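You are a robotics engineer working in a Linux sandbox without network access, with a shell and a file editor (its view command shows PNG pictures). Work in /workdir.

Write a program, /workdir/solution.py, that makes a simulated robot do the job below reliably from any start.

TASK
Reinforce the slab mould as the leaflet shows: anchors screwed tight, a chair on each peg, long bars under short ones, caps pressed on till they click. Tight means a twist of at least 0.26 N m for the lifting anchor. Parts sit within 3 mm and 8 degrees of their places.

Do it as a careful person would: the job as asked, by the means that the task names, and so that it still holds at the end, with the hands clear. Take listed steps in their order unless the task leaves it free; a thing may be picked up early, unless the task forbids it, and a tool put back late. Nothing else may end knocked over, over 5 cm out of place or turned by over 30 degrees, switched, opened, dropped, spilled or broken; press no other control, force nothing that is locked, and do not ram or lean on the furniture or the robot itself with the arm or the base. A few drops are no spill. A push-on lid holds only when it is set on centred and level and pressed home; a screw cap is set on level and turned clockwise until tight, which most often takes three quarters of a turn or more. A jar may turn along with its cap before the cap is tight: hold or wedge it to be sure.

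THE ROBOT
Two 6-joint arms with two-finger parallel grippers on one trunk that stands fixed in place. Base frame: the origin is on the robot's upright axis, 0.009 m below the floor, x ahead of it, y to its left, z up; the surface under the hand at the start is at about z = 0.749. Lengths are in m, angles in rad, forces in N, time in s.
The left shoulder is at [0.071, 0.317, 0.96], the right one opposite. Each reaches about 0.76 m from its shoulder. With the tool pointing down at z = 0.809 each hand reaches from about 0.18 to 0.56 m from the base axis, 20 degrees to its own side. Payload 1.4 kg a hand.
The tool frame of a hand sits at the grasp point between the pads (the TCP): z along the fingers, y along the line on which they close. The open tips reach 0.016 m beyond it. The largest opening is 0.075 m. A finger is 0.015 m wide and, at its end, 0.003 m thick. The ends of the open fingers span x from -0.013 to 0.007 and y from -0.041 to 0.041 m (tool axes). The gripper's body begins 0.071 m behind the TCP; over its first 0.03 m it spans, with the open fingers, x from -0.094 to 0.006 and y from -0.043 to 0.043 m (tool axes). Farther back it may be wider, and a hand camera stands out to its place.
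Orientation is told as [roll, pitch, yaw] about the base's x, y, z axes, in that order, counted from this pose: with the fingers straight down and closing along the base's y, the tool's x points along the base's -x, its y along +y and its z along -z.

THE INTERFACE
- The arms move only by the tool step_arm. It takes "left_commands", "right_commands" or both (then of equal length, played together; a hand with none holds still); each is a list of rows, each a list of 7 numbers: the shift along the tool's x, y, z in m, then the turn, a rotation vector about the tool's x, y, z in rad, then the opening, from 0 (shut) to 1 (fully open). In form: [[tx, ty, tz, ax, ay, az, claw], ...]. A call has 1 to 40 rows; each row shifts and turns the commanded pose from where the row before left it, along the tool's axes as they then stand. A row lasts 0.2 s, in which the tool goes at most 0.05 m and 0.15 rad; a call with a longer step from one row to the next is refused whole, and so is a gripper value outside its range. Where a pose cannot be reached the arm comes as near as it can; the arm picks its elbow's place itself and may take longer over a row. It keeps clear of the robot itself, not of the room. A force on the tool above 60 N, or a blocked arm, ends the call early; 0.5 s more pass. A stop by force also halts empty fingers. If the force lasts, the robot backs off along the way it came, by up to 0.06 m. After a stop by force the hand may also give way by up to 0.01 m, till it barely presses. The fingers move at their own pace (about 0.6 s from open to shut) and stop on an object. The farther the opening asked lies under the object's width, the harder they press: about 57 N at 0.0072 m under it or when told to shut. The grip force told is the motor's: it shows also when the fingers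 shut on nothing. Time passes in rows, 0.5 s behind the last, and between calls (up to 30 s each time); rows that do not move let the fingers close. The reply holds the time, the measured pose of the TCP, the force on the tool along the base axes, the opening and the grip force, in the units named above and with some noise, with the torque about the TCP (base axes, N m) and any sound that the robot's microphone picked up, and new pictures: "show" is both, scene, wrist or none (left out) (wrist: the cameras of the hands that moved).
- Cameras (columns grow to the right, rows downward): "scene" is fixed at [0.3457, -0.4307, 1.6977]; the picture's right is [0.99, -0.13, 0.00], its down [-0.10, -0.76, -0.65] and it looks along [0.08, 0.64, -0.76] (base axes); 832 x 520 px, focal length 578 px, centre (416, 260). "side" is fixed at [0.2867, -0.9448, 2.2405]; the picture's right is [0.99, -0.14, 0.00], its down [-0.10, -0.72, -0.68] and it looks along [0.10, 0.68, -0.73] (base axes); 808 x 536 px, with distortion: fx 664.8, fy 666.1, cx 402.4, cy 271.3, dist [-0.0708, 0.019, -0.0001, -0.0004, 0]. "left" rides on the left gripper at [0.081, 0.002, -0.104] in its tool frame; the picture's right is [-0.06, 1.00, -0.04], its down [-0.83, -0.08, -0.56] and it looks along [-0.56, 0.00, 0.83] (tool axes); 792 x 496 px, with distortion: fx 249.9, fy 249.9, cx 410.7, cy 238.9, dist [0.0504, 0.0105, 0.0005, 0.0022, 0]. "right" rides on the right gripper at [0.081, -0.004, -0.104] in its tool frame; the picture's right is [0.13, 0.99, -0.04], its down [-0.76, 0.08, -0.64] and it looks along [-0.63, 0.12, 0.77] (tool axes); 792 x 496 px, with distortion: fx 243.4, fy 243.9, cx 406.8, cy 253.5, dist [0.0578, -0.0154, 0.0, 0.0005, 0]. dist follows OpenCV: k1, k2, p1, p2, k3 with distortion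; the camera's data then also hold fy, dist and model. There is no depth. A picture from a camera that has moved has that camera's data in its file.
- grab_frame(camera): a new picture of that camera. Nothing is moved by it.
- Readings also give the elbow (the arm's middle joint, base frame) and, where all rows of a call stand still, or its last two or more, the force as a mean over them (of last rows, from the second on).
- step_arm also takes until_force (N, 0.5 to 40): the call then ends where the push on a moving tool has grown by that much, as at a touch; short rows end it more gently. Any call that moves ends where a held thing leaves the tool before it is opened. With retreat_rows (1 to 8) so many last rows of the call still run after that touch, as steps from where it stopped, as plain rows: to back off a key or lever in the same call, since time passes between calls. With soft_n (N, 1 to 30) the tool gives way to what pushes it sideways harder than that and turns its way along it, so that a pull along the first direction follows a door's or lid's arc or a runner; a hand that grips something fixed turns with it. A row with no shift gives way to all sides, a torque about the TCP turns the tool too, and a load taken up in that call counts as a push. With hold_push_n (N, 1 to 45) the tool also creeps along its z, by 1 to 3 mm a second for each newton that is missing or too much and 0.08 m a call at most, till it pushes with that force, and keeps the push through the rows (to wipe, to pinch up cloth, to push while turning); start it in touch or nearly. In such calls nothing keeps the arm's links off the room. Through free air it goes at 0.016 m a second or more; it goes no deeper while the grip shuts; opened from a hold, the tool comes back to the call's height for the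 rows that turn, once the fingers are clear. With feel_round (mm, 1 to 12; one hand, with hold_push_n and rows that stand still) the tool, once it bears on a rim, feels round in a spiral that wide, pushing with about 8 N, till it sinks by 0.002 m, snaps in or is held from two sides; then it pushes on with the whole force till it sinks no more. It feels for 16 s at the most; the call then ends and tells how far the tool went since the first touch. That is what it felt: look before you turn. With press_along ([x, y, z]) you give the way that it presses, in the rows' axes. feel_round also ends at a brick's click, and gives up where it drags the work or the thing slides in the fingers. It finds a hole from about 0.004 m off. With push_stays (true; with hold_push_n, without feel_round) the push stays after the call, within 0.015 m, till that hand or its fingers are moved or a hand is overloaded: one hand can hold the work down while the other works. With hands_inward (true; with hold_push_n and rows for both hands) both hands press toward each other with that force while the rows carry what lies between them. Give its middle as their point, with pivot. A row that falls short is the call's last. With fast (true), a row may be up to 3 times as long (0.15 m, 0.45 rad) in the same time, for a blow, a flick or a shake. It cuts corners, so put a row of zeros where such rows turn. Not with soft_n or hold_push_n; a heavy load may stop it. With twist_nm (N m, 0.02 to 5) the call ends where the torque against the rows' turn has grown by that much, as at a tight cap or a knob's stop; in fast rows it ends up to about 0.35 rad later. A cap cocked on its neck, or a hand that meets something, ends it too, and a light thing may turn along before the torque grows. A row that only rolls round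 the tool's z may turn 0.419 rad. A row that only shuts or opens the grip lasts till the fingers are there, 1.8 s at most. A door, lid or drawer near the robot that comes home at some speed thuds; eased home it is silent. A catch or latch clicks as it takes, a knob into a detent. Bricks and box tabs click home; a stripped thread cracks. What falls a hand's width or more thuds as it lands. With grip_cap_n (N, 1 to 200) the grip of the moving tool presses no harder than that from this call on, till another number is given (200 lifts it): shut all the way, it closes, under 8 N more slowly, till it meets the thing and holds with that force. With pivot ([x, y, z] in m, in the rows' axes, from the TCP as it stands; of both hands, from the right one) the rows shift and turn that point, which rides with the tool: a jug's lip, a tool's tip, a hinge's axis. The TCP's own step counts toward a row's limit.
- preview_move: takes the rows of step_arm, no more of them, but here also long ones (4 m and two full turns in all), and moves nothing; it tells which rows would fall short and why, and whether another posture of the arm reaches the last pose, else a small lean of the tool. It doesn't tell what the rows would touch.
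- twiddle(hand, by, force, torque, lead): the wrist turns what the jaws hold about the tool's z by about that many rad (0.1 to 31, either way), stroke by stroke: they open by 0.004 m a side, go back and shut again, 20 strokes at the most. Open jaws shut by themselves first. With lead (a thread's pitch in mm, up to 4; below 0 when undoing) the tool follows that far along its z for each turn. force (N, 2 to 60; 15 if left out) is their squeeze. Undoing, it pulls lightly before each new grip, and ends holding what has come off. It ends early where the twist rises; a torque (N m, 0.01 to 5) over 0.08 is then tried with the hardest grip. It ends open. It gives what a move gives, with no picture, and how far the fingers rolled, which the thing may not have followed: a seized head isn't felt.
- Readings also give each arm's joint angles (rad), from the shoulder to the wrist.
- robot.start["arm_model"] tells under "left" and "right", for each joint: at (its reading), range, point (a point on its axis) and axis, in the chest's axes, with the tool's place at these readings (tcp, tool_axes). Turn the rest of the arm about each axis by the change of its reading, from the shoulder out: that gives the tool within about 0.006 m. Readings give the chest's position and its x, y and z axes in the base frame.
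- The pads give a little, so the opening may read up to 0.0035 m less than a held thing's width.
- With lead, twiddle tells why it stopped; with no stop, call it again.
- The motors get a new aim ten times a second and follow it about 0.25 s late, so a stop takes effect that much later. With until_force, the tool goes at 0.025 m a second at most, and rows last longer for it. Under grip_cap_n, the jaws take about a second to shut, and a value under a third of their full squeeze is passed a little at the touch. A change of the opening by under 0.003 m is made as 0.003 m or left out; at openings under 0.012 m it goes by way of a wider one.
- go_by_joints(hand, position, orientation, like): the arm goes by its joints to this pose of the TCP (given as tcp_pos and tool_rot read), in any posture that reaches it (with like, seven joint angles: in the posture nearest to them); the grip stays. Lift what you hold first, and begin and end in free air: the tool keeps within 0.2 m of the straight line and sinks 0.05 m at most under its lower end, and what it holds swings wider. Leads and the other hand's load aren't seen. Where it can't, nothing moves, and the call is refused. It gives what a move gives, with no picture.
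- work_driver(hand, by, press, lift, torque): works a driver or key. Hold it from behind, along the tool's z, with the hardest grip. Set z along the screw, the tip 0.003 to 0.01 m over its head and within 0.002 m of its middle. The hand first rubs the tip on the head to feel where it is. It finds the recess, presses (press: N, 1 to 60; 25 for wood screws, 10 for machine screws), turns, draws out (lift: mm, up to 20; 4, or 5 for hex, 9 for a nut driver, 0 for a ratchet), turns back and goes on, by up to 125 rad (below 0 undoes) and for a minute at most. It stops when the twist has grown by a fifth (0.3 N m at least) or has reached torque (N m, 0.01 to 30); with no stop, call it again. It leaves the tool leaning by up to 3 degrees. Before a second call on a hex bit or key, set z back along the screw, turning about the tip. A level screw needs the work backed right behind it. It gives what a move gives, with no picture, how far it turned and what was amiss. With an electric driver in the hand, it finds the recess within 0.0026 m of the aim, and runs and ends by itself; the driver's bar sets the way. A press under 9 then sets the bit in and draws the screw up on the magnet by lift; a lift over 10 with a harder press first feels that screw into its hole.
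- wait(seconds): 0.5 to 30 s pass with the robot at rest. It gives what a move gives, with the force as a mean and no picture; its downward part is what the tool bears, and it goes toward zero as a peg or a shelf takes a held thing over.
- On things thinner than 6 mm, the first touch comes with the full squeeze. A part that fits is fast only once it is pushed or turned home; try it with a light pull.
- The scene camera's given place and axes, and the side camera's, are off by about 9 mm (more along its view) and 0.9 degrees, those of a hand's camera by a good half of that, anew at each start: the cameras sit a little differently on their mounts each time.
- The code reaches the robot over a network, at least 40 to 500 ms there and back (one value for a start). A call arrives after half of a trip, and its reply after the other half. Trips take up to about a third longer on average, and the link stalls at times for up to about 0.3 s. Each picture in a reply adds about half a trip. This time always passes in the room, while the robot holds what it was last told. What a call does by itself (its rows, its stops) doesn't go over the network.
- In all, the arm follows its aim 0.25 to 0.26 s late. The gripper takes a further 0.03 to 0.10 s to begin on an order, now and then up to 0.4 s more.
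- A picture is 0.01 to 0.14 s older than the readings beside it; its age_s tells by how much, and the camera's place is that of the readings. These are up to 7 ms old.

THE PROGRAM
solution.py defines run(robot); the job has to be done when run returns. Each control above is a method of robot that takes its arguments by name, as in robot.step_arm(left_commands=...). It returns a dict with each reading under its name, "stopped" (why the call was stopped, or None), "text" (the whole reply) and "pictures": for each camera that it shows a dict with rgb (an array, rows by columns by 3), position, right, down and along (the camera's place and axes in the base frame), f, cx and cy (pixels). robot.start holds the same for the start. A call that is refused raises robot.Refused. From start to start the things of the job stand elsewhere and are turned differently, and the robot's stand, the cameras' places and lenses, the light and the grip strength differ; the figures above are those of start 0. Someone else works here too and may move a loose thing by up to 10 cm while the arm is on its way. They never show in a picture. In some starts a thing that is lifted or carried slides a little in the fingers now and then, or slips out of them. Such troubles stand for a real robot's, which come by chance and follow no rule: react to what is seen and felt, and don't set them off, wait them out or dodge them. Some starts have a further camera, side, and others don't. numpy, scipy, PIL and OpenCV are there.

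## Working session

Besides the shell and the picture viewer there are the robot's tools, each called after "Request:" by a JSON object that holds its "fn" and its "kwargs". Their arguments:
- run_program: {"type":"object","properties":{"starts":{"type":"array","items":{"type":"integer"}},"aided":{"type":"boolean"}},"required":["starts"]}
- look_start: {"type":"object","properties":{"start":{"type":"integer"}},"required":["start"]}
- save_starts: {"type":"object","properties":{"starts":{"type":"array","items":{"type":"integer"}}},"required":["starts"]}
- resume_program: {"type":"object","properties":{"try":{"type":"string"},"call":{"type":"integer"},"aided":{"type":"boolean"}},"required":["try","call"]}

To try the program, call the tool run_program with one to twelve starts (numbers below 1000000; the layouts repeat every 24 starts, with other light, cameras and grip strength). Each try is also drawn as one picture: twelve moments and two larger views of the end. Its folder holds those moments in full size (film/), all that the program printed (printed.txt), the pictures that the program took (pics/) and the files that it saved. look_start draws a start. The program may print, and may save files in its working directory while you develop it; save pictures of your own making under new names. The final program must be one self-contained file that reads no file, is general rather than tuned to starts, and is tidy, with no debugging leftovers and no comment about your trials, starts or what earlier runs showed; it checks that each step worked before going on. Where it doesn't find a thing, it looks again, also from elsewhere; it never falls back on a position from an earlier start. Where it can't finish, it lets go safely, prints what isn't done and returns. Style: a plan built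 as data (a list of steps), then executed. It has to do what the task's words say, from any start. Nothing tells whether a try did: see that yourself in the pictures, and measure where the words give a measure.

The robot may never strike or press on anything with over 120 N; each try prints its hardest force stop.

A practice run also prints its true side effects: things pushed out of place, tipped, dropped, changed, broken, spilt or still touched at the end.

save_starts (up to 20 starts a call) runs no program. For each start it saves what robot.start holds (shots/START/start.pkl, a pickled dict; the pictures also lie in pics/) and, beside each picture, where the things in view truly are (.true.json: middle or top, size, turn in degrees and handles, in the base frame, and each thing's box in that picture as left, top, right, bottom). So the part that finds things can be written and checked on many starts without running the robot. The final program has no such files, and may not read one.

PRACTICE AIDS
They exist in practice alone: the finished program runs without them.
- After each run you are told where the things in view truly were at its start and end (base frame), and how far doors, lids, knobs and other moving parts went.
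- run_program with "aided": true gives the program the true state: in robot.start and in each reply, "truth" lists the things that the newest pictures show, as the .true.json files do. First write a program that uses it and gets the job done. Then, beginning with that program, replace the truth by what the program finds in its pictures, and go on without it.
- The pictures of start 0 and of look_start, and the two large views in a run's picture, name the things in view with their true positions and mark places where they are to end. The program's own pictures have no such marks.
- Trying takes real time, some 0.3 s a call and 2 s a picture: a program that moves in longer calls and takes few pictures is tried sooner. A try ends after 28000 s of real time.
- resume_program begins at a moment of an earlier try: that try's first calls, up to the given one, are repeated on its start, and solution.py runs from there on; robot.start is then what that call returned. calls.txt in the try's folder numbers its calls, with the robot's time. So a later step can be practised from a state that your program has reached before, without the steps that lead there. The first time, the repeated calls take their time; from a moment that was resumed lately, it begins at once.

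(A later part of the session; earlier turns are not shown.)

```bash
cd /workdir; ls -la . src dev runs v | head -150; cat src/x_base.py
```

```text
.:
total 44
drwxr-xr-x  9 agent agent 4096 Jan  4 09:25 .
drwxr-xr-x 22 root  root  4096 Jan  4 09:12 ..
drwxr-xr-x  2 agent agent 4096 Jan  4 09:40 dev
drwxr-xr-x  2 agent agent 4096 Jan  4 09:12 pics
drwxr-xr-x 11 agent agent 4096 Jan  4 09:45 runs
drwxr-xr-x 33 agent agent 4096 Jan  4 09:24 shots
-rw-r--r--  1 agent agent 4399 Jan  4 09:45 solution.py
drwxr-xr-x  2 agent agent 4096 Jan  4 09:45 src
drwxr-xr-x  3 agent agent 4096 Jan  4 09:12 start0
drwxr-xr-x  2 agent agent 4096 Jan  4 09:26 v

dev:
total 88
drwxr-xr-x 2 agent agent  4096 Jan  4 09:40 .
drwxr-xr-x 9 agent agent  4096 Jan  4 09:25 ..
-rw-r--r-- 1 agent agent  2374 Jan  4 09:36 align.py
-rw-r--r-- 1 agent agent  2918 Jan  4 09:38 cal10.py
-rw-r--r-- 1 agent agent   649 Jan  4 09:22 common.py
-rw-r--r-- 1 agent agent  2076 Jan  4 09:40 e1.py
-rw-r--r-- 1 agent agent  2254 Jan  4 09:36 errfit.py
-rw-r--r-- 1 agent agent   304 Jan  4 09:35 errm.py
-rw-r--r-- 1 agent agent  4140 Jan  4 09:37 fing.py
-rw-r--r-- 1 agent agent  1081 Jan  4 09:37 g0.py
-rw-r--r-- 1 agent agent   788 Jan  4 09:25 k0.py
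-rw-r--r-- 1 agent agent   717 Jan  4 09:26 mont.py
-rw-r--r-- 1 agent agent 10465 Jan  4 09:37 mounts.pkl
-rw-r--r-- 1 agent agent  1636 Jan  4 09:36 ortho.py
-rw-r--r-- 1 agent agent  5357 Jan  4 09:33 sfm.py
-rw-r--r-- 1 agent agent  5722 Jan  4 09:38 shp.py
-rw-r--r-- 1 agent agent  1204 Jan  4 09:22 top.py

runs:
total 44
drwxr-xr-x 11 agent agent 4096 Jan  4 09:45 .
drwxr-xr-x  9 agent agent 4096 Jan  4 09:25 ..
drwxr-xr-x  4 agent agent 4096 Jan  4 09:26 004_start1
drwxr-xr-x  4 agent agent 4096 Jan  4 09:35 005_start10
drwxr-xr-x  4 agent agent 4096 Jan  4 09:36 005_start5
drwxr-xr-x  4 agent agent 4096 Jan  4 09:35 005_start6
drwxr-xr-x  4 agent agent 4096 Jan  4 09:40 006_start10
drwxr-xr-x  4 agent agent 4096 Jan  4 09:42 007_start10
drwxr-xr-x  4 agent agent 4096 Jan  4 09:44 008_start10
drwxr-xr-x  4 agent agent 4096 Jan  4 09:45 009_start10
drwxr-xr-x  4 agent agent 4096 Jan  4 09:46 009_start5

src:
total 32
drwxr-xr-x 2 agent agent 4096 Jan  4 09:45 .
drwxr-xr-x 9 agent agent 4096 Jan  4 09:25 ..
-rw-r--r-- 1 agent agent 1917 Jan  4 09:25 x1.py
-rw-r--r-- 1 agent agent 1531 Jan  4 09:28 x2.py
-rw-r--r-- 1 agent agent  897 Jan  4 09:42 x3.py
-rw-r--r-- 1 agent agent  809 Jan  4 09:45 x4.py
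-rw-r--r-- 1 agent agent 3590 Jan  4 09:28 x_base.py
-rw-r--r-- 1 agent agent 2785 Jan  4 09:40 x_cal.py

v:
total 22700
drwxr-xr-x 2 agent agent    4096 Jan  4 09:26 .
drwxr-xr-x 9 agent agent    4096 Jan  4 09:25 ..
-rw-r--r-- 1 agent agent 1089433 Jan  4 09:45 a.png
-rw-r--r-- 1 agent agent 1289321 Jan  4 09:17 leaf0.png
-rw-r--r-- 1 agent agent 4051945 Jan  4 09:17 m1.png
-rw-r--r-- 1 agent agent 4058554 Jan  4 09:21 m2.png
-rw-r--r-- 1 agent agent 4091541 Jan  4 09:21 m3.png
-rw-r--r-- 1 agent agent 3402709 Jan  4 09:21 m4.png
-rw-r--r-- 1 agent agent 3737909 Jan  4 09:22 top.png
-rw-r--r-- 1 agent agent 1503246 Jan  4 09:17 work0.png
import pickle, time
import numpy as np, cv2
from scipy.spatial.transform import Rotation as Rot
np.set_printoptions(precision=4, suppress=True, linewidth=160)
DOWN = np.diag([-1.0, 1.0, -1.0])
def rotm(v): return Rot.from_rotvec(v).as_matrix()
def rotv(R): return Rot.from_matrix(R).as_rotvec()
def pose_of(r, h):
    return np.array(r[h+'_tcp_pos'], float), Rot.from_euler('xyz', r[h+'_tool_rot']).as_matrix() @ DOWN
def aim(yaw, tilt=0.0, roll=0.0):
    return rotm([0, 0, yaw]) @ rotm([0, -tilt, 0]) @ rotm([0,0,roll]) @ DOWN
class X:
    def __init__(s, robot):
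        s.robot = robot; s.r = robot.start; s.log = []
        s.cmd = {h: pose_of(s.r, h) for h in ('left', 'right')}
        s.claw = {h: 1.0 for h in s.cmd}
    def keep(s, r, tag=''):
        s.r = r; r = dict(r); r['tag'] = tag; r['cmd'] = dict(s.cmd)
        r['pictures'] = {k: dict(v, rgb=cv2.imencode('.png', v['rgb'])[1]) for k, v in (r.get('pictures') or {}).items()}
        s.log.append(r); return s.r
    def rows(s, h, p, R, v=0.04, w=0.14):
        p0, R0 = s.cmd[h]; dv = rotv(R0.T @ R); p = np.asarray(p, float)
        n = int(max(1, np.ceil(np.linalg.norm(p-p0)/v), np.ceil(np.linalg.norm(dv)/w)))
        return [[*((R0 @ rotm(dv*i/n)).T @ (p-p0)/n), *(dv/n), s.claw[h]] for i in range(n)]
    def move(s, h, p, R, v=0.04, w=0.14, still=0, tag='', **k):
        rows = s.rows(h, p, R, v, w) + [[0]*6+[s.claw[h]]]*still
        s.cmd[h] = (np.asarray(p, float), R)
        r = s.keep(s.robot.step_arm(**{h+'_commands': [[float(x) for x in q] for q in rows]}, **k), tag)
        pm, Rm = pose_of(r, h)
        print(len(s.log)-1, tag, 't', r['t'], 'err', (pm-p)*1000, rotv(Rm @ R.T), 'F', r[h+'_wrist_force'], r['stopped'])
        return r
    def save(s): pickle.dump(s.log, open('log.pkl', 'wb'))
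SH = {'left': np.array([0.06, 0.3, 0.96]), 'right': np.array([0.06, -0.3, 0.96])}
LO = np.array([-2.5, -1.536, 0.24, -1.536, -1.536, -2.059]); HI = np.array([2.5, 2.059, 3.054, 1.536, 1.536, 2.059])
R0 = np.array([[0, 0, 1.], [0, 1, 0], [-1, 0, 0]])
L1, L2, BEND = 0.264, np.hypot(0.245, 0.06), np.arctan2(0.06, 0.245)
def Rz(a): return rotm([0, 0, a])
def Ry(a): return rotm([0, a, 0])
def Rx(a): return rotm([a, 0, 0])
def fk(h, q):
    A = Rz(q[0]); p = SH[h] + A @ [0.02, 0, 0]
    A = A @ Ry(q[1]); p = p + A @ [0, 0, L1]
    A = A @ Ry(q[2]-np.pi/2); p = p + A @ [0.245, 0, 0.06]
    A = A @ Ry(q[3]); p = p + A @ [0.074, 0, 0]
    A = A @ Rz(q[4]) @ Rx(q[5]) @ R0
    return p + A @ [0.044, 0, 0.1664], A
def ik(h, p, R):
    W = p - R @ [0.044, 0, 0.1664] - SH[h]; a = np.arctan2(W[1], W[0])
    M = Rz(-a) @ R @ R0.T
    b = np.arcsin(M[1, 0]); P = np.arctan2(-M[2, 0], M[0, 0]); c = np.arctan2(-M[1, 2], M[1, 1])
    u = np.hypot(W[0], W[1]) - 0.02 - 0.074*np.cos(P); v = W[2] + 0.074*np.sin(P)
    ce = (u*u+v*v-L1*L1-L2*L2)/(2*L1*L2)
    if abs(ce) > 1: return None
    e = np.arccos(ce); q2 = np.arctan2(u, v) - np.arctan2(L2*np.sin(e), L1+L2*ce)
    return np.array([a, q2, e+BEND, P-q2-e-BEND+np.pi/2, b, c])
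def ok(q, m=0.08): return q is not None and np.all(q > LO+m) and np.all(q < HI-m) and q[2] > 0.5
def jmove(x, h, q, **k):
    q0 = ik(h, *x.cmd[h]); n = int(np.ceil(np.abs(q-q0).sum()/0.12))+1
    rows = []
    for i in range(1, n+1):
        p, R = fk(h, q0+(q-q0)*i/n)
        if i < n:
            rows += x.rows(h, p, R); x.cmd[h] = (p, R)
    for i in range(0, len(rows), 40):
        r = x.robot.step_arm(**{h+'_commands': [[float(v) for v in w] for w in rows[i:i+40]]})
        if r['stopped'] or 'short' in r['text']: print('!!', r['text'])
    return x.move(h, p, R, **k)
```

```bash
cd /workdir; cat src/x_cal.py; cat src/x4.py; cat src/x3.py
```

```text
CAL = {'left': [0.00154, 0.0078, 0.00589, -0.0073, -0.01198, 0.03312, -1e-05, -0.0011, -0.00254, 0.00816, -0.01762, 0.00038, 0.08563, 0.01353, -0.10515, -0.42752, -0.52745, 1.52513], 'right': [-0.00275, 0.00955, 0.00557, -0.00621, 0.00224, -0.05651, -0.00078, 0.00184, -0.0021, -0.00687, -0.01777, -0.00069, 0.06919, -0.01035, -0.09853, -0.49024, -0.49462, 1.44602]}
CAL = {h: np.array(v) for h, v in CAL.items()}
def true_pose(h, p, R):
    c = CAL[h]; a, A = fk(h, ik(h, p, R)+c[:6]); G = rotm(c[9:12]); return G@(a-SH[h])+SH[h]+c[6:9], G@A
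def read_q(h, p, R):
    c = CAL[h]; G = rotm(c[9:12]); return ik(h, G.T@(np.array(p)-SH[h]-c[6:9])+SH[h], G.T@R)-c[:6]
def now(x, h): return true_pose(h, *pose_of(x.r, h))
def extra(r):
    skip = ('t:', 'left_', 'right_', 'chest', 'left joints', 'right joints')
    return [l for l in r['text'].split('\n') if not l.startswith(skip)]
def report(x, h, tag, p=None, R=None):
    a, A = now(x, h); r = x.r
    print(len(x.log)-1, tag, 't', r['t'], a, '' if p is None else (np.round((a-p)*1000, 1).tolist(), np.round(np.degrees(rotv(A@R.T)), 1).tolist()), 'F', r[h+'_wrist_force'], r[h+'_wrist_torque'], 'gap', r[h+'_finger_gap'], r[h+'_grasp_force'], extra(r))
def path(x, h, poses, tag, still=0, v=0.03, **k):
    rows = []
    for p, R in poses:
        rows += x.rows(h, p, R, v=v); x.cmd[h] = (p, R)
    rows += [[0]*6+[x.claw[h]]]*still
    for i in range(0, len(rows), 40):
        x.keep(x.robot.step_arm(**{h+'_commands': [[float(v) for v in w] for w in rows[i:i+40]]}, **(k if i+40 >= len(rows) else {})), tag)
def go(x, h, p, R, tag='', joint=False, dither=True, **k):
    q = read_q(h, p, R); assert ok(q, 0.01), q
    q0 = ik(h, *x.cmd[h]); n = int(np.ceil(np.abs(q-q0).max()/0.1))+1 if joint else 1
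    qs = [q0+(q-q0)*i/n for i in range(1, n+1)]
    if dither:
        A = np.array([.008, .008, -.008, .014, .014, .014])
        qs += [q+A*a for a in (1, -.8, .65, -.5, .35, -.2, 0)]
    path(x, h, [fk(h, w) for w in qs], tag, **k); report(x, h, tag, np.array(p), R)
def grip(x, h, w, tag='grip', **k):
    x.claw[h] = w/0.075; path(x, h, [], tag, still=2, **k); report(x, h, tag)
def sync(x, h):
    x.keep(x.robot.go_by_joints(hand=h, position=x.r[h+'_tcp_pos'], orientation=x.r[h+'_tool_rot'])); x.cmd[h] = pose_of(x.log[-2], h); report(x, h, 'sync')
def settle(x, h, p, R, tag='settle', n=3, **k):
    q = read_q(h, p, R); A = np.array([.008, .02, -.02, .014, .014, .014])
    for i in range(n):
        qc = ik(h, *x.cmd[h]) + (q - ik(h, *pose_of(x.r, h)))*(0.8 if i else 0)
        path(x, h, [fk(h, qc+A*a) for a in (1, -.8, .65, -.5, .35, -.2, 0)], tag, **(k if i == n-1 else {})); report(x, h, tag, np.array(p), R)
def rel(x, h, d, tag, **k):
    path(x, h, [(x.cmd[h][0]+d, x.cmd[h][1])], tag, **k); report(x, h, tag)
def run(robot):
    x = X(robot); rng = np.random.default_rng(0)
    try:
        for q in ([.3, .1, 1.7, 1.3, 0, 0], [.3, .9, 1.0, 1.2, 0.1, .5], [.9, 1.3, .55, .5, 0, 0]):
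            Q = {'left': np.array(q), 'right': np.array(q)*[-1, 1, 1, 1, -1, -1]}
            for h in Q: jmove(x, h, Q[h])
            d = {h: np.zeros(6) for h in Q}; v = dict(d)
            for i in range(60):
                k = {}
                for h in Q:
                    v[h] = 0.5*v[h] + rng.normal(size=6)*rng.choice([.002, .006, .015]) - .08*d[h]; d[h] = d[h] + v[h]
                    p, R = fk(h, Q[h]+d[h]); k[h+'_commands'] = [[float(a) for a in w] for w in x.rows(h, p, R, v=.008)+[[0]*6+[1]]]; x.cmd[h] = (p, R)
                x.keep(robot.step_arm(**k), 'id')
    finally:
        x.save()
    print(' '*2500)
def run(robot):
    x = X(robot); h = 'right'; zt = .738; s = .304/.313; Z = np.array([0, 0, 1.]); x.keep(robot.start); x.claw[h] = 0
    try:
        sync(x, h)
        st = np.array([.4036, .018, zt+.0205+.009+.051]); R = aim(0.75)
        go(x, h, st+Z*.1, aim(.75, .3), 'over', joint=True, dither=False)
        go(x, h, st+Z*.04, R, 'low', joint=True, dither=False)
        settle(x, h, st+Z*.015, R, n=4, show='both')
        rel(x, h, -Z*.04, 'touch', v=0.002, until_force=3, show='both')
        path(x, h, [], 'push', still=8, hold_push_n=6, show='both'); report(x, h, 'push')
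        path(x, h, [], 'feel', still=8, hold_push_n=8, feel_round=4, show='both'); report(x, h, 'feel')
        for i in range(2):
            x.keep(robot.twiddle(hand=h, by=12, force=40, torque=0.4, lead=1.75)); report(x, h, 'twiddle')
            r = robot.grab_frame(camera=h)
    finally:
        x.save()
```

```bash
cd /workdir; cat dev/common.py dev/mont.py dev/sfm.py dev/align.py
```

```text
import json,pickle,numpy as np,cv2
def load(s):
    st=pickle.load(open(f'/workdir/shots/{s}/start.pkl','rb'))
    d=json.load(open(f'/workdir/shots/{s}/pics/000_scene.true.json'))
    th=[v for v in d.values() if isinstance(v,list)][0]
    return st,th
def proj(p,P):
    P=np.asarray(P,float); d=P-np.asarray(p['position'])
    z=d@np.asarray(p['along']); x=d@np.asarray(p['right'])/z; y=d@np.asarray(p['down'])/z
    if 'dist' in p:
        k1,k2,p1,p2,k3=p['dist']; r2=x*x+y*y; k=1+k1*r2+k2*r2**2+k3*r2**3
        x,y=x*k+2*p1*x*y+p2*(r2+2*x*x), y*k+p1*(r2+2*y*y)+2*p2*x*y
    return np.stack([p['f']*x+p['cx'],p.get('fy',p['f'])*y+p['cy']],-1)
import sys,cv2,numpy as np
out=sys.argv[1]; cols=int(sys.argv[2]); sc=float(sys.argv[3]); fs=sys.argv[4:]
crop=None
if ',' in fs[0]: crop=[int(v) for v in fs[0].split(',')]; fs=fs[1:]
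T=[]
for f in fs:
    im=cv2.imread(f)
    if crop: im=im[crop[1]:crop[3],crop[0]:crop[2]]
    im=cv2.resize(im,None,fx=sc,fy=sc,interpolation=cv2.INTER_CUBIC if sc>1 else cv2.INTER_AREA)
    cv2.putText(im,f.split('/')[-1][:-4],(3,14),0,0.5,(0,255,255),1); T.append(im)
H=max(t.shape[0] for t in T);W=max(t.shape[1] for t in T)
M=np.zeros((H*((len(T)+cols-1)//cols),W*cols,3),np.uint8)
for i,t in enumerate(T): M[i//cols*H:i//cols*H+t.shape[0],i%cols*W:i%cols*W+t.shape[1]]=t
cv2.imwrite('/workdir/v/'+out+'.png',M); print(M.shape)
import sys; sys.path.insert(0,'/workdir/src')
from x_base import *
from common import proj
import scipy.sparse as sp, scipy.sparse.linalg as spl
def axes(p):
    M=np.stack([p['right'],p['down'],p['along']],1); u,_,v=np.linalg.svd(M); return u@v
def norm_rays(p,uv):
    K=np.array([[p['f'],0,p['cx']],[0,p.get('fy',p['f']),p['cy']],[0,0,1]])
    n=cv2.undistortPointsIter(np.asarray(uv,float).reshape(-1,1,2),K,np.array(p.get('dist',np.zeros(5)),float),None,None,(3,30,1e-8)).reshape(-1,2)
    d=np.c_[n,np.ones(len(n))]; return d/np.linalg.norm(d,axis=1)[:,None]
def views(run):
    V=[]
    for r in pickle.load(open(f'/workdir/runs/{run}/log.pkl','rb')):
        for h,p in r['pictures'].items():
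            if h in('left','right'):
                p=dict(p,rgb=cv2.imdecode(p['rgb'],1),h=h,tool=pose_of(r,h),gap=r[h+'_finger_gap'],truth=r.get('truth'),cmd=r['cmd'][h],F=r[h+'_wrist_force'])
                V.append(p)
    return V
if __name__=='__main__':
  run=sys.argv[1]; V=views(run)
  sift=cv2.SIFT_create(2500,contrastThreshold=0.008)
  for p in V:
    R=axes(p); g=cv2.cvtColor(p['rgb'],cv2.COLOR_RGB2GRAY); g=cv2.addWeighted(g,.5,p['rgb'][...,2],.5,0)
    tp,tR=p['tool']; m=np.full(g.shape,255,np.uint8); hg=p['gap']/2
    for s in(-1,1):
        P=np.array([[0.008,s*(hg-.006),.022],[0.008,s*(hg+.01),.022],[0.003,s*(hg+.035),-.07],[-.08,s*(hg-.006),-.07],[0,s*(hg-.006),-.08]])
        cv2.fillConvexPoly(m,cv2.convexHull(proj(p,P@tR.T+tp).astype(np.int32)),0)
    P=np.array([[0,y,z] for y in(-.06,.06) for z in(-.06,-.115)]); cv2.fillConvexPoly(m,cv2.convexHull(proj(p,P@tR.T+tp).astype(np.int32)),0)
    p['feat']=[]
    for mode in(0,1):
        if mode==0:
            f=lambda u,v:np.stack([(u-500)/300,-(v-500)/300,-np.ones_like(u)],-1); sz=(1000,1000)
        else:
            f=lambda u,v:np.stack([np.cos(-(u-940)/300),np.sin(-(u-940)/300),-(v-100)/300],-1); sz=(1880,400)
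        U,W=np.meshgrid(np.arange(sz[0],dtype=float),np.arange(sz[1],dtype=float)); D=f(U,W)
        okk=(D@R[:,2])/np.linalg.norm(D,axis=-1)>0.45
        uv=proj(p,D+p['position']).astype(np.float32)-0.5; uv[~okk]=-100
        im=cv2.remap(g,uv[...,0],uv[...,1],cv2.INTER_LINEAR); mm=cv2.erode(cv2.remap(m,uv[...,0],uv[...,1],0),np.ones((11,11)))
        k,d=sift.detectAndCompute(im,mm)
        if d is None: p['feat'].append((np.zeros((0,3)),None)); continue
        k=np.array([q.pt for q in k])-0.25; D=f(k[:,0],k[:,1]); D/=np.linalg.norm(D,axis=1)[:,None]
        p['feat'].append((D@R,np.sqrt(d/d.sum(1)[:,None])))
  par={}
  def find(a):
    while par.setdefault(a,a)!=a: a=par[a]
    return a
  for i in range(len(V)):
    for j in range(i):
        M=[]
        for mode in(0,1):
            (a,da),(b,db)=V[i]['feat'][mode],V[j]['feat'][mode]
            if len(a)<5 or len(b)<5: continue
            S=da@db.T; k=S.argmax(1); s1=S.max(1); mut=S.argmax(0)[k]==np.arange(len(a)); S[np.arange(len(a)),k]=0
            g=mut&((2-2*s1)<0.55*(2-2*S.max(1)))
            M+=[(mode,x,k[x],a[x],b[k[x]]) for x in np.where(g)[0]]
        if len(M)<25: continue
        A=np.array([m[3] for m in M]);B=np.array([m[4] for m in M])
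        E,inl=cv2.findEssentialMat(A[:,:2]/A[:,2:],B[:,:2]/B[:,2:],np.eye(3),cv2.RANSAC,.999,1.0/250)
        for m,o in zip(M,inl.ravel()):
            if o: par[find((i,m[0],m[1]))]=find((j,m[0],m[2]))
  T={}
  for a in list(par): T.setdefault(find(a),[]).append(a)
  T=[t for t in T.values() if len(t)>=4 and len({a[0] for a in t})==len(t)]
  Rs=np.array([axes(p) for p in V]); Cs=np.array([p['position'] for p in V]); R0s=Rs.copy();C0s=Cs.copy()
  X=[];ci=[];pi=[];d=[]
  for t in T:
    D=np.array([Rs[i]@V[i]['feat'][m][0][k] for i,m,k in t]); C=Cs[[a[0] for a in t]]
    Q=np.eye(3)-D[:,:,None]*D[:,None]; x=np.linalg.solve(Q.sum(0),np.einsum('nij,nj->i',Q,C))
    e=x-C; dist=np.linalg.norm(e,axis=1)
    if ((e*D).sum(1)/dist).min()<0.98 or dist.min()<0.08 or dist.max()>1.5: continue
    for i,m,k in t: ci.append(i);pi.append(len(X));d.append(V[i]['feat'][m][0][k])
    X.append(x)
  X=np.array(X);ci=np.array(ci);pi=np.array(pi);d=np.array(d); n=len(V)
  def skew(v): 
    S=np.zeros(v.shape+(3,)); S[:,0,1]=-v[:,2];S[:,0,2]=v[:,1];S[:,1,2]=-v[:,0]; return S-S.transpose(0,2,1)
  for it in range(40):
    e=X[pi]-Cs[ci]; L=np.linalg.norm(e,axis=1); u=e/L[:,None]; w=np.einsum('nij,nj->ni',Rs[ci],d); r=u-w
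    c=max(0.002,0.08*0.7**it); wt=1/np.sqrt(1+(r**2).sum(1)/c**2)/0.002
    Q=(np.eye(3)-u[:,:,None]*u[:,None])/L[:,None,None]
    Jb=np.concatenate([-Q,skew(w),Q],2)*wt[:,None,None]
    cols=np.concatenate([ci[:,None]*6+np.arange(6),n*6+pi[:,None]*3+np.arange(3)],1)
    J=sp.csr_matrix((Jb.ravel(),(np.repeat(np.arange(len(r)*3),9),np.repeat(cols[:,None],3,1).ravel())),shape=(len(r)*3,n*6+X.size))
    pw=np.r_[np.tile([1/.02**2]*3+[1/.1**2]*3,n),np.zeros(X.size)]
    pr=np.r_[np.c_[Cs-C0s,rotv(Rs@R0s.transpose(0,2,1))].ravel(),np.zeros(X.size)]
    H=(J.T@J+sp.diags(pw+100)).tocsc(); dx=-spl.spsolve(H,J.T@(r*wt[:,None]).ravel()+pw*pr,permc_spec='MMD_AT_PLUS_A')
    dc=dx[:n*6].reshape(n,6); Cs=Cs+dc[:,:3]; Rs=rotm(dc[:,3:])@Rs; X=X+dx[n*6:].reshape(-1,3)
  res=np.linalg.norm(r,axis=1)
  print(run,len(X),len(r),'median px',np.median(res)*250,'per view',np.bincount(ci[res<.004],minlength=n))
  pickle.dump(dict(Rs=Rs,Cs=Cs,X=X,ci=ci,pi=pi,d=d,res=res),open(f'/workdir/runs/{run}/sfm.pkl','wb'))
from sfm import *
from scipy.optimize import least_squares
import warnings; warnings.simplefilter('ignore')
def setpose(p,C,R): return dict(p,position=C,right=R[:,0],down=R[:,1],along=R[:,2])
def aligned(run):
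    V=views(run); S=pickle.load(open(f'/workdir/runs/{run}/sfm2.pkl','rb'))
    return [dict(setpose(p,C,R),nom=(p['position'],axes(p))) for p,C,R in zip(V,S['Cs'],S['Rs'])],S
if __name__=='__main__':
 for run in sys.argv[1:]:
  V=views(run); S=pickle.load(open(f'/workdir/runs/{run}/sfm.pkl','rb'))
  caps=np.array([t['centre'] for t in V[0]['truth'] if 'cap' in t['name']]); zt=V[0]['truth'][0]['foot_top_z'][0]
  obs=[]
  for i,p in enumerate(V):
    f=p['rgb'].astype(float)+5; m=((f[...,0]/f[...,1]>1.45*np.median(f[:200,:,0]/f[:200,:,1]))&(f[...,0]>70)).astype(np.uint8)
    m=cv2.morphologyEx(m,cv2.MORPH_CLOSE,np.ones((3,3)))
    for c in cv2.findContours(m,cv2.RETR_EXTERNAL,cv2.CHAIN_APPROX_NONE)[0]:
        c=c[:,0]
        if len(c)<40 or c.min()<2 or c[:,0].max()>789: continue
        mm=np.zeros_like(m); cv2.fillPoly(mm,[c],1); v,u=np.nonzero(mm)
        D=norm_rays(p,np.c_[u,v]+.5); w=D[:,2]**3/p['f']**2; d=S['Rs'][i]@(w@D); d/=np.linalg.norm(d)
        e=caps-S['Cs'][i]; L=np.linalg.norm(e,axis=1); k=np.argmax(e@d/L)
        sz=[t['size'] for t in V[0]['truth'] if 'cap' in t['name']][0]
        A=(np.pi*sz[0]**2/4*abs(d[2])+sz[0]*sz[2]*np.hypot(*d[:2]))/L[k]**2
        if np.linalg.norm(np.cross(e[k],d))<0.025 and 0.85<w.sum()/A<1.25: obs.append((i,k,d))
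  I=[o[0] for o in obs];K=[o[1] for o in obs];D=np.array([o[2] for o in obs]); c0=caps.mean(0)
  X=S['X']; tab=X[(abs(X[:,2]-zt)<0.03)&(X[:,0]<.8)]
  T=lambda x,P:(1+x[6])*(P-c0)@rotm(x[3:6]).T+c0+x[:3]
  def f(x,tb):
    e=caps[K]-T(x,S['Cs'][I]); return np.r_[np.cross(e,D@rotm(x[3:6]).T).ravel()/0.001,(T(x,tb)[:,2]-zt)/0.001]
  x=least_squares(f,np.zeros(7),args=(tab[:0],),loss='cauchy').x
  for th in(.008,.003,.002):
    tb=tab[abs(T(x,tab)[:,2]-zt)<th]; s=least_squares(f,x,args=(tb,),loss='cauchy'); x=s.x
  print(run,len(obs),len(tb),x,np.median(abs(s.fun[:len(obs)*3])),np.median(abs(s.fun[len(obs)*3:])))
  S['X']=T(x,X);S['Cs']=T(x,S['Cs']);S['Rs']=rotm(x[3:6])@S['Rs']; pickle.dump(S,open(f'/workdir/runs/{run}/sfm2.pkl','wb'))
  h,e=np.histogram(S['X'][:,2]-zt,np.arange(-.005,.11,.001)); print([(round(a*1000+.5,1),b) for a,b in zip(e.tolist(),h.tolist()) if b>12])
```

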